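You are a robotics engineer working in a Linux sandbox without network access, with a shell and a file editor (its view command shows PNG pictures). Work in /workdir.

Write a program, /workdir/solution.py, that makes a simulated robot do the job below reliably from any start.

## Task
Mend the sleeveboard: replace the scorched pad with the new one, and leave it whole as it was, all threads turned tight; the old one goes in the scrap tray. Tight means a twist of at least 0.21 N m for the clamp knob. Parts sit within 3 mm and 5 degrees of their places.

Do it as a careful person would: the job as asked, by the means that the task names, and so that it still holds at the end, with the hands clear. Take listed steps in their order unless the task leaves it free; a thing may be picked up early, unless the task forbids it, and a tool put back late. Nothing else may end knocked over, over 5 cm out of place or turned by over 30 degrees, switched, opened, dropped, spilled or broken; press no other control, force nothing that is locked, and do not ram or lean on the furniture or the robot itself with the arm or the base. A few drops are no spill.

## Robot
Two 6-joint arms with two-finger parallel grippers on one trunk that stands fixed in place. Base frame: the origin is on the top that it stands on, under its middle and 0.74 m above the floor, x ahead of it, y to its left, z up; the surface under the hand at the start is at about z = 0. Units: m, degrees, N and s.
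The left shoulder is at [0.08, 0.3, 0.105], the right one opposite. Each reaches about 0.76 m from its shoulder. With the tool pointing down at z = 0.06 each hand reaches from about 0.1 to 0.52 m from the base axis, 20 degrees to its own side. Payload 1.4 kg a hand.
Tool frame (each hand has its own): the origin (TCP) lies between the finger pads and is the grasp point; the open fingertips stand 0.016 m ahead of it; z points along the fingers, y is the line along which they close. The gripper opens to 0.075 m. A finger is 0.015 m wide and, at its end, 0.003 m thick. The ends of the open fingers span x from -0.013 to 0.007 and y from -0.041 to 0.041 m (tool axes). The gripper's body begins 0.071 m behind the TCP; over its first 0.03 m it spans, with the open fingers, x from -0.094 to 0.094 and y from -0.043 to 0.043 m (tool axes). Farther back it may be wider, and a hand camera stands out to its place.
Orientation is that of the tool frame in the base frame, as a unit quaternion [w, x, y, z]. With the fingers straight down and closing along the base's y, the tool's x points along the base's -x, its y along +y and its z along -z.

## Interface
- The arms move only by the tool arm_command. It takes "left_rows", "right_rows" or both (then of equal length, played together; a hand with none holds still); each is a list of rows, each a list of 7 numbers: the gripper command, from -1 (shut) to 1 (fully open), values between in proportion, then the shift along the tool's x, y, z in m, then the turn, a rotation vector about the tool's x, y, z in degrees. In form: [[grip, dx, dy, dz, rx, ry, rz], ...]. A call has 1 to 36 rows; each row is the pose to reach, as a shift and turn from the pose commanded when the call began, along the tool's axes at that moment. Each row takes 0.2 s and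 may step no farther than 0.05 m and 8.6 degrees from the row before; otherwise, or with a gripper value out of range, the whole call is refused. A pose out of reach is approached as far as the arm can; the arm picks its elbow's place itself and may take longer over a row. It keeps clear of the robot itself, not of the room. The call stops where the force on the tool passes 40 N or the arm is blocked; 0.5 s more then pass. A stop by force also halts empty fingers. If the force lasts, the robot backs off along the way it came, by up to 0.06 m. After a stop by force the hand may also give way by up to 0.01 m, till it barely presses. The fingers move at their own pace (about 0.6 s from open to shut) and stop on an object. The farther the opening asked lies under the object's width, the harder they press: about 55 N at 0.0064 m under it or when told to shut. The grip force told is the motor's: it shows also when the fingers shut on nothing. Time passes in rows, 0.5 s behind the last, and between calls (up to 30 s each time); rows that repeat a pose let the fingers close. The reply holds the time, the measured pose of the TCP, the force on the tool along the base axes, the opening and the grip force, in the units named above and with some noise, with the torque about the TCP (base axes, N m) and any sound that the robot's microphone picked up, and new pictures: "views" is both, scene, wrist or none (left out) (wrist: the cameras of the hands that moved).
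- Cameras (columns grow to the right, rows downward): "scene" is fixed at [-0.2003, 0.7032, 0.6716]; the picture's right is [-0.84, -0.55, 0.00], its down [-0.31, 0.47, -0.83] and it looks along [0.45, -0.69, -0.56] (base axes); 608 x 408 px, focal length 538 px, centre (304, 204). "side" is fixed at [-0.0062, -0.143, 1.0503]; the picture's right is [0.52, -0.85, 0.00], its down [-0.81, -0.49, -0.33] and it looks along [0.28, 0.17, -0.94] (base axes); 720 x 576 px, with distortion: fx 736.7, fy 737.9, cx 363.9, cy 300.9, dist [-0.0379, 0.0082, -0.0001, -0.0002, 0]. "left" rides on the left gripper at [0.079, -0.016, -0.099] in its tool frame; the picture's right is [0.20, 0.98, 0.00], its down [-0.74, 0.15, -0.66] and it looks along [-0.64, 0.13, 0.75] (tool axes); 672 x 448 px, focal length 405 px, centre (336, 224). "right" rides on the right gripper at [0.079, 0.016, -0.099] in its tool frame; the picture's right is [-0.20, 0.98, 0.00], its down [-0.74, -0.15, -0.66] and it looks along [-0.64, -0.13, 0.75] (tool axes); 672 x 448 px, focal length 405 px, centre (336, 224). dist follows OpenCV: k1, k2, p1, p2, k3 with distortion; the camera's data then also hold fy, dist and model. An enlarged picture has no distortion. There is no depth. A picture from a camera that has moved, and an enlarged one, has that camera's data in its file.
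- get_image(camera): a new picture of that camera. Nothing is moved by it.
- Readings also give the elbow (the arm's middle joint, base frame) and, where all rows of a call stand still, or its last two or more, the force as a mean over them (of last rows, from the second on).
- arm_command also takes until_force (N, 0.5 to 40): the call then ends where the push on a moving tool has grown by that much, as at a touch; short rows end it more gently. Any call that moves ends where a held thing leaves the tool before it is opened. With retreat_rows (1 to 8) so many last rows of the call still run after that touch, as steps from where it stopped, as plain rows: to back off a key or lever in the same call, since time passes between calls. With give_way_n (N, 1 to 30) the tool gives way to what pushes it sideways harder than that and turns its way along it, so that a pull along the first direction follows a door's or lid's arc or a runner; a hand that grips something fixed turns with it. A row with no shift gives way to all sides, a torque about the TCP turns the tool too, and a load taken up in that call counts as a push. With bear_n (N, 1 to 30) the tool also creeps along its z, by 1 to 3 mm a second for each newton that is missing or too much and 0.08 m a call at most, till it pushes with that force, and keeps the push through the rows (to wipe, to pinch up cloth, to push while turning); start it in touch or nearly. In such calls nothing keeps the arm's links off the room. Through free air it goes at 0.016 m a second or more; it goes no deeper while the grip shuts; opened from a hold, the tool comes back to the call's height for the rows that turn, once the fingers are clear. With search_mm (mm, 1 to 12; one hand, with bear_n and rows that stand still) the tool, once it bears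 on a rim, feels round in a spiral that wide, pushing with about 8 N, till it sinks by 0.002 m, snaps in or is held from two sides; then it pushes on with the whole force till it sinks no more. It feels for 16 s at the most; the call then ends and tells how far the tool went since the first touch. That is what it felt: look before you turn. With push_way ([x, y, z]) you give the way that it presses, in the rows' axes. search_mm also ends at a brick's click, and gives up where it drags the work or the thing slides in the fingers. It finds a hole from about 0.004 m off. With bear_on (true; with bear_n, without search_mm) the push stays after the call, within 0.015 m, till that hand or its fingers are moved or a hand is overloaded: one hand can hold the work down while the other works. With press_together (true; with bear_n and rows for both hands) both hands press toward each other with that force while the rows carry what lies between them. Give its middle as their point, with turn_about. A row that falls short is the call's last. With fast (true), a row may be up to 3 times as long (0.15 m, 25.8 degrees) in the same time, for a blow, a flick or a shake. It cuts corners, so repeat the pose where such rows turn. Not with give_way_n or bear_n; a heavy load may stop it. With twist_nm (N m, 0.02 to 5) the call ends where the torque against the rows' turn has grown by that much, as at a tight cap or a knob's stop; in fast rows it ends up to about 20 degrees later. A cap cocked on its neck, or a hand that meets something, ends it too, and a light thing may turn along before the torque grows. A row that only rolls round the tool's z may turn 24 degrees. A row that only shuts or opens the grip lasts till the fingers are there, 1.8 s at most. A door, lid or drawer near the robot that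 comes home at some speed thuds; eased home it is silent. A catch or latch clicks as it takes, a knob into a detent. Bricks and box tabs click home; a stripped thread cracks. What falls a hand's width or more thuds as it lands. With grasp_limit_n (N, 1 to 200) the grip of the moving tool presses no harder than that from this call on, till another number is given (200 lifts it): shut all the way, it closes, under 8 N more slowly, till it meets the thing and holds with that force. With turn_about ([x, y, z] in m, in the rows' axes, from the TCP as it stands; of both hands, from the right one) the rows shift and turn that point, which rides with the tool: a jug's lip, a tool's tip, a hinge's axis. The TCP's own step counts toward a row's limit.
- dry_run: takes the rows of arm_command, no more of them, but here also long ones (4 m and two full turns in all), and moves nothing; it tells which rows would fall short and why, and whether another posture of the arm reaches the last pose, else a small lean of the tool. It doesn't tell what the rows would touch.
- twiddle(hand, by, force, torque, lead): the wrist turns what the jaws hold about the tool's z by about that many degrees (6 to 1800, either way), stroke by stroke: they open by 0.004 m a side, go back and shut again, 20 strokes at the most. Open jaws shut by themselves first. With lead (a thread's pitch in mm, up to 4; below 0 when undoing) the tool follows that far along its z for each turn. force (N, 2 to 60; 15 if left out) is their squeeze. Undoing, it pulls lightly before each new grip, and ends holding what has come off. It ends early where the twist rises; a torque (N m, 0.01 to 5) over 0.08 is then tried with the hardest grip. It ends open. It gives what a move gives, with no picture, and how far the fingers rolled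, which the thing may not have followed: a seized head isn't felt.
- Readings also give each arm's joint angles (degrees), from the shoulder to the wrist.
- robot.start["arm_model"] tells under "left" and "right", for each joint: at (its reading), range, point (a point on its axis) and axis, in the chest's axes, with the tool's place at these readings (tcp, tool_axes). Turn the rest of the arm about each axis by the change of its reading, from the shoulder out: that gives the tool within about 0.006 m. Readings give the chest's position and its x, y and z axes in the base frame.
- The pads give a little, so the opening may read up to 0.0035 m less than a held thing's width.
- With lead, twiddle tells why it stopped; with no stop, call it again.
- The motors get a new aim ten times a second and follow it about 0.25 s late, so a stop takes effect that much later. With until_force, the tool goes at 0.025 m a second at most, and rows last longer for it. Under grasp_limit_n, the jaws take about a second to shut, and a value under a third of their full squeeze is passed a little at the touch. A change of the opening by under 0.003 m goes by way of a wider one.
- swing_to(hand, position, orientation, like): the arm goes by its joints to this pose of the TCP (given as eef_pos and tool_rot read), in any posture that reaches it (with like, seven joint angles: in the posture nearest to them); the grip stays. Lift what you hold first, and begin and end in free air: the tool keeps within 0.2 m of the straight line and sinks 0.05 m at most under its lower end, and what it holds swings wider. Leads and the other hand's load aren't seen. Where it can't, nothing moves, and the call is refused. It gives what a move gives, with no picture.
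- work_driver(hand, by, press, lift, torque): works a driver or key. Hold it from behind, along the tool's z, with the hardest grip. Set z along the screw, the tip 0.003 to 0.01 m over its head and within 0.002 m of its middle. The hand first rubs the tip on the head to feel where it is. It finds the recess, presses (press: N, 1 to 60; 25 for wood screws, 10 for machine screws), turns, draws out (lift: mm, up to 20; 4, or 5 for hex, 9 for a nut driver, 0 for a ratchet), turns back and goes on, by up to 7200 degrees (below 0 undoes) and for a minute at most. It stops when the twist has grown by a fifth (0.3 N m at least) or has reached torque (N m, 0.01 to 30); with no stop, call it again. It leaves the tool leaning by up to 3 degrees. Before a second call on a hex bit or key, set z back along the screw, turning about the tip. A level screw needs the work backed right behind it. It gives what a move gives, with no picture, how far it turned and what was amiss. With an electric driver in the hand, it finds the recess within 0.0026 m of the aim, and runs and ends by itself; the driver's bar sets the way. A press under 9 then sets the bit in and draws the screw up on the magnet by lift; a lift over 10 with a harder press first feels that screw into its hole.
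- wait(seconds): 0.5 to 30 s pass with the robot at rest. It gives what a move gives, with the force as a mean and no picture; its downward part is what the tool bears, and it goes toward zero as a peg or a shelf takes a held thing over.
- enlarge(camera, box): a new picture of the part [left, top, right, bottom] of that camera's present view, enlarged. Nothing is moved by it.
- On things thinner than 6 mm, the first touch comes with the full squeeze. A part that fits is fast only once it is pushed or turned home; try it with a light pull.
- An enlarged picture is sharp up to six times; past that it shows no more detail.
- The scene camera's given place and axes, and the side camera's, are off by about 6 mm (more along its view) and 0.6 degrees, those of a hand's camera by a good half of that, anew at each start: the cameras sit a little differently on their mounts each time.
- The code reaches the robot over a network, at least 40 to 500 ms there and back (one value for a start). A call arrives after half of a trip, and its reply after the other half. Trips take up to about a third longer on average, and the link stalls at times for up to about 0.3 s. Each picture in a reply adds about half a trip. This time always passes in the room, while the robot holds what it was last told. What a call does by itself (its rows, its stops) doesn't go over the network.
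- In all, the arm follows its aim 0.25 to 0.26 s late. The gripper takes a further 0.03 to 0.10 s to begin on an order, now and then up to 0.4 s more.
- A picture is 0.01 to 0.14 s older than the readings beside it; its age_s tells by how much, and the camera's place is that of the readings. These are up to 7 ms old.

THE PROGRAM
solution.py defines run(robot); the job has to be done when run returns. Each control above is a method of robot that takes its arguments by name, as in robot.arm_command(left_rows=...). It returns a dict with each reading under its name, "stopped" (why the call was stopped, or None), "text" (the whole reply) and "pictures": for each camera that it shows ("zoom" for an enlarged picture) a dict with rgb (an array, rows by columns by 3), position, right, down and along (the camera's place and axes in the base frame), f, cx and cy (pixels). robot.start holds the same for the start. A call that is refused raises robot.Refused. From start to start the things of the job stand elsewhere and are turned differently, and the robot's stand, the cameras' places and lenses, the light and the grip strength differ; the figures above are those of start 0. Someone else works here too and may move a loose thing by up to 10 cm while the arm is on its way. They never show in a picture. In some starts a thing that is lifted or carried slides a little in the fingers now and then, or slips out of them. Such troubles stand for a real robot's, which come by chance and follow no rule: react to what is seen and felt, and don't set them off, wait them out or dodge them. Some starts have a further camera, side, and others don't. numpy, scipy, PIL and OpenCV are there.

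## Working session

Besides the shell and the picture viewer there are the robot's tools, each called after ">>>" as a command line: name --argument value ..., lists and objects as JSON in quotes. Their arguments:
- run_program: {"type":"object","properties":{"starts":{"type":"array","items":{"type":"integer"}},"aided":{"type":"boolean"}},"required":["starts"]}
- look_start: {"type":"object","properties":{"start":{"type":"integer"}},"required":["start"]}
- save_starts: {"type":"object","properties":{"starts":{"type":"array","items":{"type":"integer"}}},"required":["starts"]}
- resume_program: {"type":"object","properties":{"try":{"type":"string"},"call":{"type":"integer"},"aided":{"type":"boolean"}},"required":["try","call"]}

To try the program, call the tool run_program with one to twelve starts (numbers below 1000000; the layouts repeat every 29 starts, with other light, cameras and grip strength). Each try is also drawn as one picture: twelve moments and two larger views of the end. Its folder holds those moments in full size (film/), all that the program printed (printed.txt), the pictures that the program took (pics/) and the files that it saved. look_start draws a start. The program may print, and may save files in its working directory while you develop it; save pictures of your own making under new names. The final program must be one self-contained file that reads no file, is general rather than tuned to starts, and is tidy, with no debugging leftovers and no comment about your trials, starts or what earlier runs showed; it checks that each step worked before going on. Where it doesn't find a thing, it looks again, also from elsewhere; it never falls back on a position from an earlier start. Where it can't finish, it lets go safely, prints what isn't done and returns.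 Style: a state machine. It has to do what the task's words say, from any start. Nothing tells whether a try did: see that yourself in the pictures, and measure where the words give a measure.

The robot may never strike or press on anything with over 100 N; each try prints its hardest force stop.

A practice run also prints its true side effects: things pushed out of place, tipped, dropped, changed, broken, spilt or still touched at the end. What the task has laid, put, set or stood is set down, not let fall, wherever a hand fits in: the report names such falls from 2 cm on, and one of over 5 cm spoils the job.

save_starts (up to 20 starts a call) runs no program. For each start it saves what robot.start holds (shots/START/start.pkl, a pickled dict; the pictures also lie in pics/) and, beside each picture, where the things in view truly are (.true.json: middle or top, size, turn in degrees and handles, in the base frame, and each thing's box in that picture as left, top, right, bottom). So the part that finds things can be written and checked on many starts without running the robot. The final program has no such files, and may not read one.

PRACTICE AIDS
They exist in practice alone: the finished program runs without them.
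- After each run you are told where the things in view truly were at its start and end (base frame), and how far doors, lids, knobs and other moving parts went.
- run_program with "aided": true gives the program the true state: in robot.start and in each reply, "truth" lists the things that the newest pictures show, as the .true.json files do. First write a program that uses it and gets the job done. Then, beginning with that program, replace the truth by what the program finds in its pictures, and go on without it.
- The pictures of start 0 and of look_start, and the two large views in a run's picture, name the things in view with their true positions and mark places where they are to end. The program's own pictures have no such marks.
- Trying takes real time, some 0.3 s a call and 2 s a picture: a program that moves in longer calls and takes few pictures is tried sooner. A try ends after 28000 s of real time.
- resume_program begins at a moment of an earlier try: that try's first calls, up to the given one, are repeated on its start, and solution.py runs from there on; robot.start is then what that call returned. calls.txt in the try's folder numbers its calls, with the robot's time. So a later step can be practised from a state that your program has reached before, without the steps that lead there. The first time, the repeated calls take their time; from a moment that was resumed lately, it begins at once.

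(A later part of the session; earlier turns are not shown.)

```bash
cd /workdir; cat src/60_eyes.py
```

```text
# ---------------------------------------------------------------- looking

CELL = 0.005
GRID = np.stack(np.meshgrid(np.arange(-0.15, 0.75, CELL), np.arange(-0.8, 0.85, CELL)), -1)
BALL = unit(np.array([v for v in np.ndindex(3, 3, 3) if v != (1, 1, 1)]) - 1.0)[::2]
BALL = np.vstack([BALL, -BALL])
CAMERA_BOX = np.array([(x, y, z) for x in (0.02, 0.115) for y in (-0.04, 0.04) for z in (-0.135, -0.085)])
MAST_ENDS = np.array([(0.02, 0, 0), (-0.16, 0, 0.5)])
RESTING = spread(np.array([0, 0, 0.4]), np.array([0.1, 0.1, 0]))
ROUGH = spread(np.array([7, 7, 0.4]), np.array([0.1, 0.1, 4]))
TUMBLED = spread(8, np.array([8, 8, 4]))
PUSHED = spread(np.array([6, 6, 0]), np.array([0, 0, 3]))
SLID = spread(np.array([5, 0.5, 4]), np.array([0.5, 5, 0.5]))
FARTHEST = (0.6, 0.5)
LENGTHWISE = np.array([-1, 1, -2, 2, -3, 3, -4, 4, -5, 5]) * 0.018
PICTURE_NOISE = spread(0.15, 0.05)
PLATE_FACE = np.array([(x, y, 0.012) for x in (-0.045, -0.015, 0, 0.015, 0.045) for y in (-0.014, 0, 0.014)])


def arm_shape(arm, angles):
    """The whole arm, in the base frame."""
    tool, shape = arm.tool_at(angles), Shape()
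    bones = [arm.chain.foot, *arm.bones(angles), carry(tool, (arm.chain.wrist[0], 0, -0.12))]
    for a, b in zip(bones, bones[1:]):
        shape.solid(np.vstack([a + 0.048 * BALL, b + 0.048 * BALL]), "metal")
    return shape.solid(carry(tool, CAMERA_BOX), "black").add(fingers_shape(arm.opening), tool)


def mast_shape():
    """The camera mast between the arms."""
    foot = np.vstack([np.c_[disc(0, 0.052), np.full(24, z)] for z in (0, 0.06)])
    return Shape().solid(foot, "metal").solid(np.vstack([end + 0.027 * BALL for end in MAST_ENDS]), "black")


def in_hand(T, cov):
    """A covariance about the finger pads, as that of a thing at T in the tool frame."""
    A = adjoint(inv(T) @ flat(z=0.009))
    return A @ cov @ A.T


def cells(points):
    return ((points[..., :2] - GRID[0, 0]) / CELL).round().astype(int)


def grow(image, by):
    size = 2 * round(by) + 1
    return cv2.dilate(image, cv2.getStructuringElement(cv2.MORPH_ELLIPSE, (size, size)))


def paint_evidence(colour, paint):
    """From 0 to 1, how clearly colours that are compared with the table's show a paint."""
    if paint == "metal":
        steps = [cv2.Sobel(colour, -1, dx, 1 - dx, scale=0.25) * ANY_CONTRAST for dx in (1, 0)]
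        return saturate(np.sqrt(sum(step ** 2 for step in steps).sum(2)), 0.35).astype(np.float32)
    way, seen = PAINTS[paint] / SCATTER, colour / SCATTER
    along = seen @ unit(way)
    alike = np.clip((along / (np.linalg.norm(seen, axis=2) + 1e-6) - 0.6) / 0.2, 0, 1)
    return (alike * np.clip((along / np.linalg.norm(way) - 0.3) / 0.3, 0, 1)).astype(np.float32)


def template(shape, cell):
    """A shape from above, as layers of height, paint, points and weights; a ring round each layer counts against it."""
    reach = np.abs(np.vstack(shape.corners)[:, :2]).max(0) + 0.03
    points = np.stack(np.meshgrid(*(np.arange(-r, r, cell) for r in reach)), -1)
    layers, covered = {}, False
    for k in np.argsort([-corners[:, 2].max() for corners in shape.corners]):
        top, planes = shape.corners[k][:, 2].max(), shape.planes[k]
        inside = (points @ planes[:, :2].T + (top - 0.0005) * planes[:, 2] + planes[:, 3]).max(2) < 0
        layer = layers.setdefault(PAINT_NAMES[shape.paints[k]], [top, False, False])
        layer[1:] = layer[1] | inside & ~np.array(covered), layer[2] | inside
        covered = covered | inside
    if len(layers) > 1:
        layers.pop("metal", None)
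    for paint, (top, shown, inside) in layers.items():
        near, far = (grow(inside.astype(np.uint8), by / cell) > 0 for by in (0.010, 0.024))
        pro = shape.edges[shape.edges[:, 2] > top - 0.001, :2] if paint == "metal" else points[shown]
        contra = points[far & ~near]
        if len(pro) > 30:
            weights = np.r_[np.full(len(pro), 1 / len(pro)), np.full(len(contra), -0.6 / len(contra))]
            yield top, paint, np.vstack([pro, contra]), weights * (2 if top > 0.05 and paint != "black" else 1)


class View:
    """A picture that has just been taken."""

    def __init__(self, world, camera, data):
        self.world, self.camera, self.picture = world, camera + " camera", Picture(data)
        if self.camera not in world.parents:
            parent = camera if camera in world.arms else None
            mount = inv(world.place(parent)) @ self.picture.told
            world.put(self.camera, parent, mount, spread(np.array([2.2, 2.2, 5]), 0.3) * (1 if parent else 6))
        self.robot = [(arm_shape(arm, arm.angles), arm.tool, arm.side) for arm in world.arms.values()]
        self.robot.append((mast_shape(), np.eye(4), None))

    def scene(self, without=()):
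        """The robot and the known things, as shapes with their poses in the camera's frame."""
        world, back = self.world, inv(self.world.place(self.camera))
        robot = [(shape, back @ world.place(side) @ inv(tool)) for shape, tool, side in self.robot]
        return robot + [(BODIES[name], back @ world.place(name)) for name in world.things() if name not in without]

    def uncovered(self, without=()):
        """The pixels that neither the robot nor a known thing covers."""
        mask = np.zeros(self.picture.size[::-1], np.uint8)
        for shape, T in self.scene(without):
            for corners in shape.corners:
                points = carry(T, corners)
                if points[:, 2].min() > 0.002:
                    pixels = np.clip(self.picture.pixels(points), -5000, 5000).astype(np.int32)
                    cv2.fillConvexPoly(mask, cv2.convexHull(pixels), 1)
        if self.world.parents[self.camera]:
            mask[-len(mask) // 7:] = 1
        return 1 - grow(mask, 5).astype(np.float32)

    def from_above(self, image, grid, z):
        """An image of the picture's size laid onto a level grid; 0 where the picture does not reach."""
        points = carry(inv(self.world.place(self.camera)), np.dstack([grid, np.full(grid.shape[:2], z)]))
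        pixels = self.picture.pixels(points)
        return (sample(image, pixels).T * (self.picture.shows(pixels) & (points[..., 2] > 0.03)).T).T

    @cached_property
    def colour(self):
        """The picture's colours compared with the table's; None if too little of the table shows."""
        colour, uncovered = cv2.GaussianBlur(self.picture.colour, (0, 0), 1.0), self.uncovered()
        near = GRID[(np.abs(GRID[:, 0, 1]) < 0.6)][:, np.abs(GRID[0, :, 0] - 0.24) < 0.22]
        seen = self.from_above(colour, near, 0)[self.from_above(uncovered, near, 0) > 0.99]
        if len(seen) < 200:
            return None
        table = np.median(seen, 0)
        for _ in range(3):
            table = np.average(seen, 0, np.exp(-np.sum(((seen - table) / SCATTER) ** 2, 1)) + 1e-9)
        return (colour - table).astype(np.float32)

    def grey(self, points):
        """Whether most of these points in the camera's frame are as colourless as the table."""
        pixels = self.picture.pixels(points)
        pixels = pixels[None, self.picture.shows(pixels)]
        if self.colour is None or not pixels.size:
            return True
        return np.median(np.linalg.norm(sample(self.colour, pixels)[..., 1:], axis=2)) < 0.13


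class Eyes:
    """Takes pictures, finds and follows the things in them, and notes where the table is bare."""

    def __init__(self, robot, world):
        self.robot, self.world = robot, world
        self.fixed = [camera for camera in robot.start["pictures"] if camera not in world.arms]
        self.bare, self.seen = np.zeros((2, *GRID.shape[:2]), np.float32)
        self.finger_fits = dict.fromkeys(world.arms, 0)
        views = {camera: View(world, camera, data) for camera, data in robot.start["pictures"].items()}
        self.at_first = {view.camera: view.colour * view.uncovered()[..., None]
                         for camera, view in views.items() if camera in self.fixed and view.colour is not None}
        self.lenses = {camera: view.picture for camera, view in views.items()}
        for view in views.values():
            self.note_fingers(view)

    def view(self, camera):
        if camera in self.world.arms:
            self.world.arms[camera].pause()
        view = View(self.world, camera, self.robot.get_image(camera=camera)["pictures"][camera])
        self.note_fingers(view)
        return view

    def overviews(self):
        return [self.view(camera) for camera in self.fixed]

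    def note_fingers(self, view):
        """The open fingers in a hand's picture tell how its camera sits."""
        side = self.world.parents[view.camera]
        if side and self.finger_fits[side] < 4 and self.world.arms[side].opening > OPEN - 0.001:
            guess, H = self.world.between(view.camera, side)
            noise = spread(0.3, 0.15)
            fit = fit_shape(view.picture, fingers_shape(OPEN), guess, H @ self.world.P @ H.T + noise)
            if fit.share > 0.7:
                self.world.observe(view.camera, side, fit.T, fit.information, fit.pull, noise)
                self.finger_fits[side] += 1

    def note_table(self, view):
        uncovered, colour = view.uncovered(), view.colour
        if colour is not None:
            plain = (np.abs(colour - (-0.2, 0, 0)) < (0.6, 0.085, 0.095)).all(2) & (paint_evidence(colour, "metal") < 0.3)
            plain = 1 - grow((~plain & (uncovered > 0)).astype(np.uint8), 3).astype(np.float32)
            distance = np.linalg.norm(GRID - self.world.place(view.camera)[:2, 3], axis=2)
            weight = (view.from_above(uncovered, GRID, 0) > 0.99) * np.clip((0.55 - distance) / 0.3, 0, 1)
            self.bare += 0.4 * weight * (view.from_above(plain, GRID, 0) - self.bare)
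            self.seen += 0.4 * weight * (1 - self.seen)

    def group(self, name):
        """A thing and the parts whose places on it are well known: their names and their joint shape."""
        names, shape = [name], Shape().add(SHAPES[name], np.eye(4))
        for child in self.world.children(name):
            shift, yaw = self.world.doubt(child)[:3].max(), self.world.doubt(child)[5]
            if child == "plate" or (shift < 0.3 * MM if child in KNOBS else shift < 0.45 * MM and yaw < 0.2 * DEG):
                names.append(child)
                shape.add(SHAPES[child], self.world.local(child))
        return names, shape

    def showing(self, view, name):
        """How many edge points of a thing a view should show."""
        names, shape = self.group(name)
        return Edges(view.picture, shape, inv(self.world.place(view.camera)) @ self.world.place(name), view.scene(names)).n

    def track(self, view, name, least=0.55):
        """Follows a thing in a view: True if it is there, False if it is missing, None if the view can't tell.

        At least that share of its edges has to be found; fewer do for a knob that is known to be among dark things.
        """
        if self.showing(view, name) < 20:
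            return None
        world = self.world
        names, shape = self.group(name)
        others, parent = view.scene(names), world.parents[name]
        guess, H = world.between(view.camera, name)
        cov = H @ world.P @ H.T + PICTURE_NOISE
        best = fit = fit_shape(view.picture, shape, guess, cov, others)
        loose = in_hand(world.local(name), SLID) if parent in world.arms else PUSHED
        for shift in (0, *LENGTHWISE) if parent != "frame" else ():
            if shift and (best.share > 0.86 or parent or name in SMALL):
                break
            moved = fit_shape(view.picture, shape, guess @ flat(shift), cov + loose, others)
            enough = moved.share * moved.n > fit.share * fit.n + 3 if shift else moved.n > 0.7 * fit.n
            if enough and moved.share > max(0.6, best.share, fit.share + max(0.04, 10 / (moved.n + 1))):
                best, way = moved, shift
        if best is not fit:
            world.loosen(name, loose + spread(X * way / MM, 0))
            fit = best
        if fit.n < 15:
            return None
        if fit.share < (0.33 if name in KNOBS and parent else least):
            return False
        world.observe(view.camera, name, fit.T, fit.information, fit.pull, PICTURE_NOISE)
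        return True

    def candidates(self, views, name, z, around):
        """The places at height z where the views' colours match a thing best; for a small part, where they are new."""
        shape, small = self.group(name)[1], name in SMALL
        cell, grid = CELL, GRID
        if small:
            cell, steps = 0.0025, np.arange(-0.3, 0.3, 0.0025)
            grid = np.stack(np.meshgrid(steps, steps), -1) + around[:2]
        layers = list(template(shape, cell))
        maps = np.zeros((len(layers), *grid.shape[:2]), np.float32)
        for view in views:
            uncovered = view.uncovered(self.world.things() if z > 0 or not small else ())
            for k, (top, paint, _, _) in enumerate(layers if view.colour is not None else ()):
                evidence = cv2.GaussianBlur(paint_evidence(view.colour, paint), (0, 0), 1.0)
                evidence = grow(evidence, 4) if paint == "blue" else evidence
                if small and view.camera in self.at_first:
                    evidence = np.maximum(0, evidence - grow(paint_evidence(self.at_first[view.camera], paint), 1))
                maps[k] += view.from_above(evidence * uncovered, grid, z + top)
        yaws = np.arange(0, 1 if name in KNOBS else 180 if name in ("plate", "tray") else 360, 5) * DEG
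        scores = np.zeros((len(yaws), *grid.shape[:2]), np.float32)
        for score, yaw in zip(scores, yaws):
            for image, (_, _, points, weights) in zip(maps, layers):
                at = (points @ rot(Z * yaw)[:2, :2].T / cell).round().astype(int)
                half = np.abs(at).max(0)
                kernel = np.zeros(2 * half[::-1] + 1, np.float32)
                np.add.at(kernel, tuple((at + half).T[::-1]), weights)
                score += cv2.filter2D(image, -1, kernel, borderType=cv2.BORDER_CONSTANT)
        scores *= (grid[..., 0] > 0.02) & (grid[..., 0] < FARTHEST[small] - 0.015) & (np.abs(grid[..., 1]) < 0.68)
        if z > 0:
            support = inv(self.world.place("tray" if z == TRAY_FLOOR else "frame"))
            scores *= (np.abs(grid @ support[:2, :2].T + support[:2, 3]) < (0.17, 0.05)).all(2)
        for _ in range(4):
            k, row, column = np.unravel_index(scores.argmax(), scores.shape)
            if scores.max() > 0.15:
                yield flat(*grid[row, column], z, yaws[k])
            near = np.linalg.norm(grid - grid[row, column], axis=2) < (0.015 if small else 0.16)
            scores[np.abs(wrap(yaws - yaws[k])) < 40 * DEG] *= ~near

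    def nearest_first(self, views, name):
        return sorted(views, key=lambda view: np.linalg.norm((self.world.place(view.camera) - self.world.place(name))[:3, 3]))

    def proof(self, views, name):
        """How much the views together speak for a thing near the place that it is given.

        A view counts little where the thing is small in it or is seen edge on.
        """
        world, (names, shape), proof = self.world, self.group(name), 0
        before = world.x, world.P
        for view in self.nearest_first(views, name):
            guess, H = world.between(view.camera, name)
            fit = fit_shape(view.picture, shape, guess, H @ world.P @ H.T + PICTURE_NOISE, view.scene(names))
            area = cv2.contourArea(cv2.convexHull(view.picture.pixels(carry(fit.T, shape.edges[:, :3])).astype(np.float32)))
            facing = np.clip(-unit(fit.T[:3, 3]) @ fit.T[:3, 2] / 0.3, 0, 1) ** 2
            weight = fit.n / len(SHAPES[name].edges) * saturate(area ** 0.5, 30) * facing
            if fit.share > 0.55 and (name != "plate" or view.grey(carry(fit.T, PLATE_FACE))):
                proof += (fit.share - 0.55) * weight
                world.observe(view.camera, name, fit.T, fit.information, fit.pull, PICTURE_NOISE)
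            else:
                proof -= 0.3 * abs(fit.share - 0.55) * weight
        T = world.place(name)
        world.x, world.P = before
        possible = carry(T, shape.edges[:, :3])[:, 2].min() > -0.006 and T[0, 3] < FARTHEST[name in SMALL]
        return possible * proof / (1 + np.sum(T[:2, 2] ** 2) / 0.3 ** 2)

    def find(self, views, name, heights=(0.0,), hints=(), refuted=(), tumbled=False):
        """Searches the views for a thing at these heights, and tries hints (pose, covariance); tells if it was found.

        A thing that has tumbled may lie askew, but has to fit clearly better that way than level.
        """
        world, best = self.world, (0.008 if name in SMALL else 0.03, None)
        world.forget(name)
        last = world.place(name)
        guesses = [(T, cov) for z in heights for T in self.candidates(views, name, z, last[:3, 3]) for cov in (ROUGH, TUMBLED)[:1 + tumbled]]
        for T, cov in [*hints, *guesses]:
            if name in ("plate", "tray") and abs(wrap(yaw_of(T) - yaw_of(last))) > np.pi / 2:
                T = T @ flat(yaw=np.pi)
            world.put(name, None, T, cov)
            doubt = 1 + (name in SMALL) * np.sum((T - last)[:2, 3] ** 2) / 0.2 ** 2
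            doubt *= 3 ** sum(np.linalg.norm((T - wrong)[:3, 3]) < 0.03 for wrong in refuted) * (1.3 if cov is TUMBLED else 1)
            best = max(best, (self.proof(views, name) / doubt, (T, cov)), key=lambda pair: pair[0])
        if best[1]:
            world.put(name, None, *best[1])
            if any([self.track(view, name) for view in self.nearest_first(views, name)]):
                return True
        world.put(name, LOST, last, ROUGH)
        return False
```

```bash
cd /workdir; cat src/70_plan.py
```

```text
# ---------------------------------------------------------------- planning

HAND = np.array([(x, y, -0.071) for x in np.linspace(-0.094, 0.094, 7) for y in (-0.043, 0, 0.043)]
                + [(x, y, -0.04) for x in (-0.055, -0.025, 0.005) for y in (-0.05, 0.05)]
                + [(0.115, -0.04, -0.085), (0.115, 0, -0.085), (0.115, 0.04, -0.085), (0.115, 0, -0.135)]
                + [(x, y, -0.2) for x, y in disc(-0.044, 0.075, 6)])
TIPS = np.array([(-0.009, 0, 0.016), (0.007, 0, 0.016), (-0.034, 0.003, -0.016), (0.006, 0.006, -0.016)])
WIDTH = {"plate": 0.044, **dict.fromkeys(PADS, 0.056), **dict.fromkeys(KNOBS, 0.031)}
LIFT = {"plate": 0.034, **dict.fromkeys(PADS, 0.049), **dict.fromkeys(KNOBS, 0.027)}
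STRAIGHT_LIFT = {**LIFT, **dict.fromkeys(KNOBS, 0.010)}
FOCUS = {"frame": (0.08, 0, 0.08), **dict.fromkeys(PADS, (-0.03, 0, 0.016))}
MAST = np.maximum(0.11 * (np.linalg.norm(GRID, axis=2) < 0.055), (np.abs(GRID[..., 1]) < 0.035) * (0.16 - 2 * GRID[..., 0]) * (GRID[..., 0] < 0.03))
REST = 35
DROOP = 9 * DEG
KNOB_YAWS = np.arange(0, 360, 5) * DEG


def tips(opening):
    return np.vstack([(TIPS + Y * opening / 2) * (1, side, 1) for side in (-1, 1)])


def leaning(x, y, z, heading, lean, roll=0.0):
    """The tool pointing down, leaned towards a heading and rolled about itself."""
    return flat(x, y, z, heading) @ pose(turn=rot(np.multiply.outer(-lean, Y))) @ flat(yaw=roll) @ DOWN


def grasps_of(name):
    """The ways to hold a thing across its width, as tool poses in its frame, and what speaks against each."""
    spots = np.arange(-0.09, 0.02, 0.015) if name in PADS else [-0.002 * (name in KNOBS)]
    headings, leans = ([0], np.arange(0, 21, 4)) if name in KNOBS else ([0, 180], np.arange(-24, 25, 4))
    x, heading, lean = (a.ravel() for a in np.meshgrid(spots, np.array(headings) * DEG, leans * DEG))
    grasps = leaning(x, 0, 0, heading, lean) @ flat(z=-0.009)
    grasps[:, 2, 3] += 0.0025 - carry(grasps, TIPS)[..., 2].min(1)
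    return grasps, (lean / (20 * DEG)) ** 2 + ((x + 0.015) / 0.06) ** 2


def squared(name, grasp):
    """A grasp as the shut fingers leave it: centred on the thing and square to its sides."""
    if name in KNOBS:
        grasp = flat(yaw=-yaw_of(grasp @ DOWN)) @ grasp
    way = np.sign(grasp[1, 1])
    return leaning(grasp[0, 3], 0, grasp[2, 3], np.arccos(way), np.arctan2(grasp[0, 2] * way, -grasp[2, 2]))


def drooped(grasps):
    """Grasps of a pad as they are once its nose has sunk in the fingers."""
    return pose(grasps[:, :3, 3], rot(Y * DROOP) @ grasps[:, :3, :3])


def above(arm, tool, lift):
    """A tool pose lifted straight up; where the wrist can't bend that far, it leans outward as little as it must."""
    axis = unit(np.cross(tool[:3, 3] - arm.chain.foot, Z))
    tools = pose(tool[:3, 3] + lift * Z, rot(np.outer(np.arange(0, 30), axis) * DEG) @ tool[:3, :3])
    return tools[np.argmax(arm.room(arm.joints(tools)) > 1.5 * DEG)]


def lookout(arm, outward, roll=0.0):
    """A pose high over the table, at an angle round the arm's foot."""
    heading = arm.outward * outward * DEG
    x, y, _ = arm.chain.foot + rot(Z * heading) @ X * 0.22
    return above(arm, leaning(x, y, 0, heading, 6 * DEG, roll * DEG), 0.187)


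def snagged(arm, tools):
    """What speaks against tool poses that lie over or under those where this hand was held up before."""
    marks = lambda T: carry(T, [(0, 0, 0), (0.08, 0, -0.1)])[..., :2]
    return sum(3 * np.exp(-np.sum((marks(tools) - marks(snag)) ** 2, (-1, -2)) / 0.05 ** 2) for snag in arm.snags)


def off_segment(points, a, b):
    along = np.clip(np.sum((points - a) * (b - a), -1) / np.sum((b - a) ** 2, -1), 0, 1)
    return np.linalg.norm(points - a - along[..., None] * (b - a), axis=-1)


def alike(name, T):
    """All poses that are as good as this one."""
    return T @ flat(yaw=KNOB_YAWS if name in KNOBS else np.zeros(1))


def outline_of(name):
    edges = SHAPES[name].edges
    foot = edges[edges[:, 2] == 0, :3]
    return foot[::max(1, len(foot) // (8 if name in KNOBS else 12 if name == "plate" else 28))]


class Planner:
    """Chooses grasps, places, viewpoints and paths on a map of the heights of all that stands on the table."""

    def __init__(self, world, eyes):
        self.world, self.eyes, self.random = world, eyes, np.random.default_rng(0)
        self.origins = {}
        self.parked = {arm.side: self.drawn([(arm_shape(other, other.joints(lookout(other, REST))), np.eye(4))])
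                       for arm, other in itertools.permutations(world.arms.values())}

    def drawn(self, shapes):
        heights = np.zeros(GRID.shape[:2], np.float32)
        for corners in sorted((carry(T, c) for shape, T in shapes for c in shape.corners), key=lambda c: c[:, 2].max()):
            cv2.fillConvexPoly(heights, cv2.convexHull(cells(corners).astype(np.int32)), float(corners[:, 2].max()))
        return heights

    def footprint(self, names, margin):
        covered = self.drawn([(SHAPES[name], self.world.place(name)) for name in names]) > 0
        return grow(covered.astype(np.uint8), margin / CELL) > 0

    def note_vacated(self, name):
        """The table is bare where a thing is being lifted from it, and the thing could go back there."""
        vacated = self.footprint([name], 0.025)
        self.eyes.bare[vacated] = self.eyes.seen[vacated] = 0.5
        self.origins[name] = flat(*self.world.place(name)[:2, 3], 0, yaw_of(self.world.place(name)))

    def heights(self, arm=None, without=(), margin=0.010):
        """Known things stand at their heights. What was not seen bare is taken to be cluttered, and higher at the back."""
        world, eyes, x = self.world, self.eyes, GRID[..., 0]
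        things = {name: (SHAPES[name], world.place(name)) for name in world.things() if world.parents[name] not in world.arms}
        bare = (eyes.seen > 0.08) & (eyes.bare > 0.55 * eyes.seen) | self.footprint(things, 0.025)
        bare = (bare & ~self.footprint(world.children(LOST), 0.1)).astype(np.uint8)
        cluttered = 1 - grow(1 - grow(1 - grow(bare, 1), 4), 3)
        clutter = np.clip(0.06 + 1.8 * (x - 0.47), 0.06 if "frame" in things else 0.135, 0.3)
        shapes = [thing for name, thing in things.items() if name not in without]
        for other in world.arms.values() if arm else ():
            if other is not arm:
                shapes += [(arm_shape(other, other.angles), np.eye(4))]
                shapes += [(SHAPES[name], world.place(name)) for name in world.children(other.side)]
        heights = np.maximum(self.drawn(shapes), cluttered * clutter)
        return grow(np.maximum(heights, MAST).astype(np.float32), margin / CELL)

    @staticmethod
    def on_map(image, points):
        at = np.clip(cells(points), 0, np.array(image.shape[::-1]) - 1)
        return image[at[..., 1], at[..., 0]]

    def clearance(self, arm, angles, heights, points):
        """How far the arm, with these points of the tool frame, stays above the map, off the robot and off its own axis."""
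        bones, tool = arm.bones(angles), arm.tool_at(angles)
        points, hand = carry(tool, points), carry(tool, np.vstack([HAND, tips(WIDTH["plate"])]))
        shoulder, upper = bones[..., :1, :], bones[..., 1:2, :] - bones[..., :1, :]
        gaps = [off_segment(points, shoulder - 0.3 * upper, shoulder + upper) - 0.036, off_segment(hand, *MAST_ENDS) - 0.045,
                np.linalg.norm((bones[..., 3:, :] - arm.chain.foot)[..., :2], axis=-1) - 0.085]
        gaps += [np.linalg.norm(hand - other.chain.foot - 0.02 * Z, axis=-1) - 0.12 for other in self.world.arms.values()]
        points = np.concatenate([points, shoulder + upper * np.linspace(0.3, 1, 4)[:, None] - 0.045 * Z], -2)
        return np.concatenate([*gaps, points[..., 2] - self.on_map(heights, points)], -1).min(-1)

    def carried(self, arm):
        """Points on the hand and on what it holds."""
        points = [HAND, tips(arm.opening)]
        return np.vstack(points + [carry(self.world.local(name), outline_of(name)) for name in self.world.children(arm.side)])

    def postures(self, arm, n, around, scatter):
        """Random joint angles within reach that put the hand above the things, round about a place."""
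        uniform = lambda low, high: self.random.uniform(low, high, n)
        out = around[..., :2] + self.random.normal(size=(n, 2)) * scatter - arm.chain.foot[:2]
        x, y = (arm.chain.foot[:2] + unit(out) * np.clip(np.linalg.norm(out, axis=1), 0.17, uniform(0.3, 0.44))[:, None]).T
        heading, lean, roll = np.arctan2(out[:, 1], out[:, 0]), uniform(0, 32) * DEG, uniform(-112, 112) * DEG
        angles = arm.joints(leaning(x, y, uniform(0.09, 0.25), heading, lean, roll))
        return angles[arm.room(angles) > 4 * DEG]

    def route(self, arm, goal):
        """Joint angles from here to the goal, by way of two postures that keep the hand and its load clear."""
        start, heights, points = arm.angles, self.heights(arm), self.carried(arm)
        clear = lambda angles: self.clearance(arm, angles, heights, points)
        weights = np.array([1, 1, 1, 0.6, 0.6, 0.7 if arm.held in PADS else 0.25])
        share = np.linspace(0, 1, int(np.clip(np.abs((goal - start) * weights).max() / (5 * DEG), 8, 24)))[1:, None]

        def rate(vias):
            ends = np.stack(np.broadcast_arrays(start, vias[:, 0], vias[:, 1], goal), 1)
            legs = np.diff(ends, axis=1)
            gaps = clear(ends[:, :3, None] + legs[:, :, None] * share)
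            lengths = np.linalg.norm(legs * weights, axis=2)
            near = (np.maximum(0, 0.03 - gaps) / 0.01) ** 3
            return lengths.sum(1) + (near.mean(2) * (lengths + 0.05)).sum(1) + 0.1 * near.max((1, 2)), gaps.min((1, 2))

        best = np.linspace(start, goal, 4)[None, 1:3]
        enough = min(0.022, clear(start) - 0.001, clear(goal) - 0.001)
        if rate(best)[1][0] < enough or min(clear(start), clear(goal)) < 0.022 and arm.off(arm.tool_at(goal)) > 0.07:
            places = arm.tool_at(np.linspace(start, goal, 600))[:, :3, 3]
            pool = self.postures(arm, 600, places, 0.06)
            pairs = self.random.integers(len(pool), size=(150, 2))
            vias = np.concatenate([best, pool[np.sort(pairs, axis=1)]])
            vias[1:, :, 5] = start[5] + (goal[5] - start[5]) * np.sort(self.random.uniform(size=(150, 2)), axis=1)
            for scatter in np.array([12, 8, 5, 3, 0]) * DEG:
                vias = vias[arm.room(vias).min(1) > min(3 * DEG, arm.room(best).min()) - 1e-9]
                top = vias[np.argsort(rate(vias)[0])[:6]]
                vias = np.concatenate([top, np.repeat(top, 16, 0) + self.random.normal(size=(16 * len(top), 2, 6)) * scatter])
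            best = top[:1]
            if rate(best)[1][0] < min(0.004, enough - 0.004):
                raise Snag(arm, arm.tool_at(goal), "has no clear way")
        ends = [start, *best[0], goal]
        path = []
        for a, b in zip(ends, ends[1:]):
            tools = arm.tool_at(np.linspace(a, b, 9))
            sweep = np.linalg.norm(np.diff(carry(tools, points), axis=0), axis=2).sum(0).max()
            path.append(np.linspace(a, b, int(sweep / (0.025 if arm.held else 0.04)) + 2)[1:])
        return np.vstack(path)

    def vantage(self, arm, name, roll=None, tools=None):
        """The tool pose, of these or of any, from which the hand's camera learns most about a thing; or None."""
        world, camera, picture = self.world, arm.side + " camera", self.eyes.lenses[arm.side]
        focus = carry(world.place(name), FOCUS.get(name, (0, 0, 0.01)))
        angles = self.postures(arm, 4000, focus, 0.08) if tools is None else arm.joints(tools)
        seen = carry(inv(arm.tool_at(angles) @ world.local(camera)), focus[None])[:, 0]
        keep = (seen[:, 2] > 0.12) & (np.abs(seen[:, :2] / seen[:, 2:] + (0, 0.12)) < (0.55, 0.33)).all(1) | (tools is not None)
        keep &= (arm.room(angles) > 3 * DEG) & (self.clearance(arm, angles, self.heights(arm), self.carried(arm)) > 0.012)
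        angles, seen = angles[keep], seen[keep]
        effort = np.linalg.norm(angles - arm.angles, axis=1) * 0.3 if roll is None else np.abs(angles[:, 5] - roll) * 3
        effort += snagged(arm, arm.tool_at(angles))
        names, shape = self.eyes.group(name)
        riding = [(fingers_shape(arm.opening), inv(world.local(camera)))]
        riding += [(SHAPES[held], riding[0][1] @ world.local(held)) for held in world.children(arm.side)]
        standing = [other for other in world.things() if other not in names and world.parents[other] != arm.side]
        best = (-np.inf, None)
        for k in np.argsort(effort + 5 * seen[:, 2] + self.random.uniform(size=len(seen)))[:20]:
            tool = arm.tool_at(angles[k])
            back = inv(tool @ world.local(camera))
            others = riding + [(SHAPES[other], back @ world.place(other)) for other in standing]
            edges = Edges(picture, shape, back @ world.place(name), others)
            if edges.n >= 25:
                information = edges.rate.T @ edges.rate * min(1, 60 / edges.n)
                gain = np.linalg.slogdet(np.eye(6) + information @ spread(2, 1))[1] / 2 + np.log(edges.n)
                best = max(best, (gain - effort[k], tool), key=lambda pair: pair[0])
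        return best[1]

    def handling(self, arm, name, poses, grasps):
        """What speaks against taking a thing from each pose, or bringing it there, with each grasp; inf rules it out."""
        tools = poses[:, None] @ grasps
        low, high = (arm.joints(shifted(tools, Z * z)) for z in (0, STRAIGHT_LIFT[name]))
        room = np.minimum(arm.room(low), arm.room(high))
        reach = np.linalg.norm((tools[..., :3, 3] - arm.chain.foot)[..., :2], axis=-1)
        ok = (room > 2 * DEG) & (reach > 0.11)
        cost = np.maximum(0, 2 - room / (3.5 * DEG)) ** 2 + (np.maximum(0, reach - 0.33) / 0.12) ** 2 + snagged(arm, tools)
        beneath = [name, "tray"] + (["frame", *self.world.children("frame")] if poses[0, 2, 3] > 0.05 else [])
        heights = np.maximum(self.heights(None, [name]), grow(self.parked[arm.side], 0.03 / CELL))
        body = self.clearance(arm, low[ok], heights, HAND)
        ends = carry(tools[ok], tips(WIDTH[name] + 0.016))
        blocked = (ends[..., 2] < self.on_map(self.heights(None, beneath, 0.005), ends)).mean(-1)
        cost[ok] += np.where(body > -0.005, (np.maximum(0, 0.02 - body) / 0.012) ** 2, np.inf) + 8 * blocked
        return np.where(ok, cost, np.inf)

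    def onto(self, name, poses, costs=0.0):
        """A goal: it gives, for an arm and its grasps, the cost of each and the pose that the thing is to get."""
        def goal(arm, grasps):
            if not len(poses):
                return np.full(len(grasps), np.inf), grasps
            cost = self.handling(arm, name, poses, grasps) + np.reshape(costs, (-1, 1))
            return cost.min(0), poses[cost.argmin(0)]
        return goal

    def strokes(self, arm, name, seat, grasps):
        """For each grasp of a knob on its seat: a cost, and the lowest and highest yaw of the longest stroke."""
        plans = []
        for costs in self.handling(arm, name, alike(name, seat), grasps).T:
            ok, run, best = np.tile(costs < 6, 2), 0, (0, 0)
            for k, good in enumerate(ok):
                run = (run + 1) * good
                best = max(best, (run - 1, k))
            sweep, high = np.array(best) * 5 * DEG
            plans.append((np.median(costs[ok[:len(costs)]]) + 12 / sweep if sweep > 40 * DEG else np.inf, high - sweep, high))
        return np.array(plans).T

    def onto_stud(self, name, seat):
        def goal(arm, grasps):
            cost, _, high = self.strokes(arm, name, seat, grasps)
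            return cost, seat @ flat(yaw=high)
        return goal

    def spots(self, name):
        """Poses in which a thing lies free on the bare table, and what speaks against each."""
        taken = self.heights(None, [name], 0) > 0
        taken |= (self.eyes.seen < 0.08) & ~self.footprint([name] * (self.world.parents[name] is None), 0.025)
        for arm in self.world.arms.values():
            taken |= np.linalg.norm(GRID - arm.chain.foot[:2], axis=2) < 0.09
        gaps = cv2.distanceTransform((~taken).astype(np.uint8), cv2.DIST_L2, 5) * CELL
        x, y, yaw = self.random.uniform((0.06, -0.55, -np.pi), (0.48, 0.55, np.pi), (12000, 3)).T
        poses = np.concatenate([self.origins.get(name, np.eye(4))[None], flat(x, y, 0, yaw)])
        gap = self.on_map(gaps, carry(poses, outline_of(name))).min(1)
        keep = np.flatnonzero(gap > 0.015)[:900]
        return poses[keep], (np.maximum(0, 0.06 - gap[keep]) / 0.025) ** 2

    def onto_table(self, name):
        poses, costs = self.spots(name)
        return self.onto(name, poses, costs + 4 * np.linalg.norm(poses[:, :2, 3] - self.world.place(name)[:2, 3], axis=1))

    def transfer(self, name, goal):
        """The arm and grasp that bring a thing to its goal; and, where one can't, a place to put it down between."""
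        grasps, against = grasps_of(name)
        here, arms = alike(name, self.world.place(name)), list(self.world.arms.values())
        taking = np.array([self.handling(arm, name, here, grasps) + against for arm in arms])
        ending = np.array([goal(arm, grasps)[0] for arm in arms])
        if name in PADS:
            ending = ending + np.clip([goal(arm, drooped(grasps))[0] for arm in arms] - np.minimum(ending, 99), 0, 3)
        total, spot = taking.min(1) + ending, None
        least = (taking.min() + (ending + against).min()) + 2.5
        if total.min() > least:
            poses, costs = self.spots(name)
            if len(poses):
                between = np.array([self.handling(arm, name, poses, grasps) for arm in arms])
                onward = (between + (ending + against)[:, None]).min((0, 2)) + 0.3 * costs
                relay = taking.min(1)[:, None] + between + onward[:, None] + 2.5
                if relay.min() < total.min():
                    best = np.unravel_index(relay.argmin(), relay.shape)[1]
                    total, spot = relay[:, best], poses[best]
        if not np.isfinite(total.min()):
            raise Trouble(f"no hand can bring the {name} to its place")
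        a, k = np.unravel_index(total.argmin(), total.shape)
        return arms[a], inv(here[0]) @ here[taking[a, :, k].argmin()] @ grasps[k], spot
```

```bash
cd /workdir; cat src/80_hands.py
```

```text
# ---------------------------------------------------------------- handling things

SEATS = {"plate": flat(0.1, 0, PAD_TOP), **dict.fromkeys(PADS, flat(0.1, 0, WOOD_TOP)),
         **{knob: flat(x, 0, PLATE_TOP) for knob, x in zip(KNOBS, STUDS)}}
SEATED = spread(np.array([0.5, 0.5, 0.2]), np.array([0.1, 0.1, 0.7]))
GRIPPED = spread(np.array([1.0, 0.25, 0.8]), np.array([0.4, 1.5, 0.4]))
LAID = RESTING + spread(np.array([1.5, 1.5, 0]), np.array([0, 0, 1]))
PUSH = 0.004
IN_TRAY = flat(z=TRAY_FLOOR, yaw=np.array([0, np.pi])) @ flat(0.0975)
PECKS = np.array([(0, 0), (0, 0), (0, 2), (0, -2), (2, 0), (-2, 0), (2, 2), (-2, -2), (2, -2), (-2, 2)]) * MM


class Hands:
    """What the two arms can do: go, look, search, take, lay down and slip over the studs."""

    def __init__(self, robot):
        self.world = World()
        self.arms = [Arm(robot, self.world, side) for side in ("left", "right")]
        self.eyes = Eyes(robot, self.world)
        self.plan = Planner(self.world, self.eyes)
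        self.dropped = set()

    def travel(self, arm, T, within=0.004):
        if arm.off(T) > 0.015 and not arm.play(self.plan.route(arm, arm.joints(T))) and arm.stopped != "out of reach":
            raise Snag(arm, T, arm.stopped)
        arm.reach(T, within)

    def rest(self, arm):
        """Takes a hand out of the way; a pad in it is swung to the outside."""
        tools = [lookout(arm, REST, roll) for roll in ((-95, 95) if arm.held in PADS else (0,))]
        if arm.held in PADS:
            tools.sort(key=lambda tool: -arm.outward * carry(tool @ self.world.local(arm.held), -X)[1])
        if arm.off(tools[0]) > 0.04:
            self.travel(arm, tools[0])

    def go(self, arm, T, within=0.004):
        """Goes to a pose, with the other arm out of the way."""
        for other in self.arms:
            if other is not arm:
                self.rest(other)
        self.travel(arm, T, within)

    def rise(self, arm, lift):
        arm.reach(above(arm, arm.tool, lift), 0.003, step=0.008)

    def look(self, arm, *names):
        """Follows things with a hand's camera, the best seen first; tells of each whether it is there, or None."""
        view = self.eyes.view(arm.side)
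        names = sorted(filter(self.world.known, names), key=lambda name: -self.eyes.showing(view, name))
        there = {name: self.eyes.track(view, name) for name in names}
        self.eyes.note_table(view)
        return there

    def sight(self, arm, name, *others):
        """Makes sure of a thing with a hand's camera, which the others help to place, and if need be with the fixed ones."""
        there = [self.look(arm, *others, name).get(name)]
        vague = there[0] is None or name == "tray" or name == "frame" and self.world.doubt_between(arm.side, name) > 0.002
        if vague and self.world.known(name):
            there += [self.eyes.track(view, name) for view in self.eyes.overviews()]
        if there[0] is False or False in there and True not in there:
            self.world.forget(name)
        if not self.world.known(name) or True not in there:
            raise Trouble(f"the {name} is not seen where it was")

    def nearest_arms(self, name):
        place = self.world.place(name)[:3, 3]
        return sorted(self.arms, key=lambda arm: np.linalg.norm(place - arm.chain.foot) + bool(arm.held))

    def visit(self, name):
        """Takes a hand's camera to where it sees a thing well; gives that arm, or None."""
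        for arm in self.nearest_arms(name):
            tool = self.plan.vantage(arm, name)
            if tool is not None:
                self.go(arm, tool, 0.008)
                return arm
        return None

    def lookouts(self, name):
        """Brings the hands' cameras to one lookout after the other, the nearest to a thing's last place first."""
        last = self.world.place(name)[:2, 3]
        stops = [(arm, lookout(arm, outward, roll)) for arm in self.arms if not arm.held
                 for outward, roll in ((-70, 0), (-35, 0), (0, 0), (35, 0), (70, 0), (-20, 95), (-20, -95), (20, 95), (20, -95))]
        for arm, tool in sorted(stops, key=lambda stop: np.linalg.norm(carry(stop[1], (-0.14, 0, 0.17))[:2] - last)):
            if snagged(arm, tool) < 2:
                self.go(arm, tool, 0.01)
                yield arm

    def find(self, views, name, refuted):
        """Looks for a thing in these views: on the table, and a part also on its seat, in the tray and on the board."""
        world, heights, hints, tumbled = self.world, [0.0], [], name in self.dropped
        if world.known(name):
            hints += [(world.place(name), cov) for cov in (ROUGH, TUMBLED)[:1 + tumbled]]
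        if name in SEATS and world.place(name)[2, 3] > 0.002:
            hints.append((world.place("frame") @ SEATS[name], SEATED + spread(Z * 4 * (name in KNOBS), 0)))
            heights.append(TRAY_FLOOR)
        if name in SMALL:
            tops = {"frame": WOOD_TOP, "plate": PLATE_TOP, **dict.fromkeys(PADS, PAD_TOP)}
            heights += [BASE_TOP, *{tops[part] for part in ("frame", *world.children("frame")) if part in tops and part != name}]
        return self.eyes.find(views, name, [z for z in heights if z < world.place(name)[2, 3] + 0.01], hints, refuted, tumbled)

    def confirm(self, name, refuted):
        """Tells whether a find holds up in two looks from near by. The plate, with no colour of its own, has to fit well."""
        arm = self.visit(name)
        if arm is None or not self.find([self.eyes.view(arm.side), *self.eyes.overviews()], name, refuted):
            return False
        arm = self.visit(name)
        return arm is not None and self.eyes.track(self.eyes.view(arm.side), name, 0.72 if name == "plate" else 0.55)

    def search(self, name):
        """Looks for a thing with all cameras, from more and more places; tells whether it was found."""
        last, refuted = self.world.place(name), []
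        for arm in itertools.chain([None], self.lookouts(name)):
            if self.find(self.eyes.overviews() + ([self.eyes.view(arm.side)] if arm else []), name, refuted):
                found, sure = self.world.place(name), False
                try:
                    sure = self.confirm(name, refuted)
                finally:
                    if not sure:
                        self.world.put(name, LOST, last, ROUGH)
                if sure:
                    self.note_support(name)
                    return True
                refuted.append(found)
        return False

    def seated(self, name):
        """Whether a part sits over its studs; a knob may stand at any height on its thread."""
        miss = untwist(inv(self.world.place("frame") @ SEATS[name]) @ self.world.place(name))
        if name in KNOBS:
            return np.hypot(*miss[:2]) < 0.003 and -0.002 < miss[2] < 0.009
        return np.linalg.norm(miss[:3]) < 0.003 and np.linalg.norm(miss[3:]) < 5 * DEG

    def in_tray(self, name):
        if not self.world.known("tray"):
            return False
        points = carry(inv(self.world.place("tray")) @ self.world.place(name), outline_of(name))
        return bool((np.abs(points) < (0.180, 0.054, TRAY_FLOOR + 0.006)).all())

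    def note_support(self, name):
        """A part that is seen on its seat, or the old pad in the tray, rides on that from now on."""
        if name in SEATS and self.seated(name):
            self.world.attach(name, "frame")
        elif name == "old pad" and self.in_tray(name):
            self.world.attach(name, "tray")

    def holds(self, arm, name):
        return -0.0045 < arm.opening - WIDTH[name] < 0.002

    def hover(self, arm, name, grasp):
        """Brings the open fingers over a thing and looks until they stand right above the grasp."""
        over = lambda: above(arm, self.world.place(name) @ grasp, LIFT[name])
        arm.jaws(WIDTH[name] + (0.016 if name in KNOBS else 0.019))
        for _ in range(3):
            self.go(arm, over(), 0.001)
            self.sight(arm, name, "frame")
            if arm.off(over()) < 0.004:
                return
        raise Trouble(f"the {name} does not keep its place")

    def descend(self, arm, name, grasp):
        tool = self.world.place(name) @ grasp
        arm.straight(above(arm, tool, 0.6 * LIFT[name]), 0.006)
        if self.lower(arm, tool) > 0.0025:
            raise Snag(arm, tool, f"is held up beside the {name}")
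        arm.reach(tool, 0.001)

    def lower(self, arm, T):
        """Goes down to a pose, or till something holds the hand up; gives the height that is left."""
        aim = left = arm.tool[2, 3] - T[2, 3]
        while left > 0.001 and left - aim < 3 * PUSH:
            step, before = min(PUSH, left), left
            aim -= step
            done = arm.straight(shifted(T, aim * Z), 0.002, free=False)
            left = arm.tool[2, 3] - T[2, 3]
            bears = left - aim > (0.8 if arm.force[2] > 2.5 else 1.7) * PUSH
            if not done or bears and before - left < 0.3 * step:
                break
        return left

    def take_over(self, arm, name):
        """From now on the thing rides in this hand."""
        T = inv(squared(name, inv(self.world.place(name)) @ arm.tool))
        self.world.put(name, arm.side, T, in_hand(T, GRIPPED))

    def check_hold(self, arm, *others):
        """Makes sure that the hand still has its thing, and tells whether the camera shows how that lies in it."""
        name = arm.held
        for _ in range(2):
            seen = self.look(arm, *others, name)[name]
            if not self.holds(arm, name):
                raise Trouble(f"the {name} has left the fingers")
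            if seen is not False:
                return True
            self.world.loosen(name, in_hand(self.world.local(name), 4 * SLID))
        return False

    def aim(self, arm):
        """Looks at the held part and the board together."""
        if not self.check_hold(arm):
            raise Trouble(f"the {arm.held} does not lie right in the fingers")
        self.sight(arm, "frame")

    def take(self, arm, name, grasp):
        self.hover(arm, name, grasp)
        self.descend(arm, name, grasp)
        arm.jaws(0)
        if not self.holds(arm, name):
            raise Trouble(f"the fingers did not close on the {name}")
        if self.world.place(name)[2, 3] < 0.002:
            self.plan.note_vacated(name)
        self.take_over(arm, name)
        self.withdraw(arm, LIFT[name])
        self.check_hold(arm)

    def destination(self, arm, goal):
        """The pose that a goal wants for the held thing; None if the hand, as it holds it, can't bring it there."""
        cost, poses = goal(arm, inv(self.world.local(arm.held))[None])
        return poses[0] if np.isfinite(cost[0]) else None

    def let_go(self, arm, parent, T, cov):
        """Opens the hand, which has just set its thing down at T in the parent's frame, and sees it lie there."""
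        name = arm.held
        self.dropped.discard(name)
        arm.ease()
        arm.jaws(WIDTH[name] + 0.016)
        self.world.put(name, parent, T, cov)
        self.rise(arm, LIFT[name])
        self.sight(arm, name, "frame")

    def set_down(self, arm, tool):
        """Lowers the held thing till it bears on something; gives how far above this tool pose that is."""
        return self.lower(arm, shifted(tool, -1.5 * PUSH * Z)) - 1.5 * PUSH

    def lay(self, arm, T, on=None):
        """Lays the held thing down at T in the frame of the tray, or on the table."""
        world, name = self.world, arm.held
        tool = lambda: world.place(on) @ T @ inv(world.local(name))
        self.go(arm, above(arm, tool(), LIFT[name]), 0.002)
        self.check_hold(arm)
        if on:
            self.sight(arm, on)
        arm.reach(above(arm, tool(), LIFT[name]), 0.002)
        arm.straight(shifted(tool(), 0.022 * Z), 0.005)
        if self.set_down(arm, tool()) > 0.005:
            raise Snag(arm, tool(), f"meets something under the {name}")
        now = world.place(name)
        self.let_go(arm, None, flat(*now[:2, 3], T[2, 3], yaw_of(now)), LAID)
        self.note_support(name)

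    def slip_on(self, arm):
        """Lowers the held pad or plate over the studs. It aims from beside them, where the part does not hide the board."""
        world, name = self.world, arm.held
        over = STUD_TOP - SEATS[name][2, 3]
        tool = lambda x, y, z: world.place("frame") @ flat(x, y, z) @ SEATS[name] @ inv(world.local(name))
        for peck in PECKS:
            beside = self.plan.vantage(arm, "frame", tools=tool(0, np.linspace(-0.06, 0.06, 13), over + 0.016))
            self.go(arm, tool(0, 0, over + 0.016) if beside is None else beside, 0.002)
            self.aim(arm)
            arm.reach(tool(*peck, over + 0.012), 0.001, step=0.006)
            self.check_hold(arm, "frame")
            arm.reach(tool(*peck, over + 0.004), 0.0005, step=0.002)
            if self.lower(arm, tool(*peck, over - 0.006)) < 0.003 and self.set_down(arm, tool(0, 0, 0)) < 0.003:
                return self.let_go(arm, "frame", SEATS[name], SEATED)
            self.withdraw(arm, tool(0, 0, over + 0.012)[2, 3] - arm.tool[2, 3])
        raise Trouble(f"the {name} does not go over the studs")

    def withdraw(self, arm, lift):
        if not arm.straight(above(arm, arm.tool, lift), 0.004, free=False) and arm.stopped != "out of reach":
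            raise Snag(arm, arm.tool, f"could not be lifted: {arm.stopped}")
```

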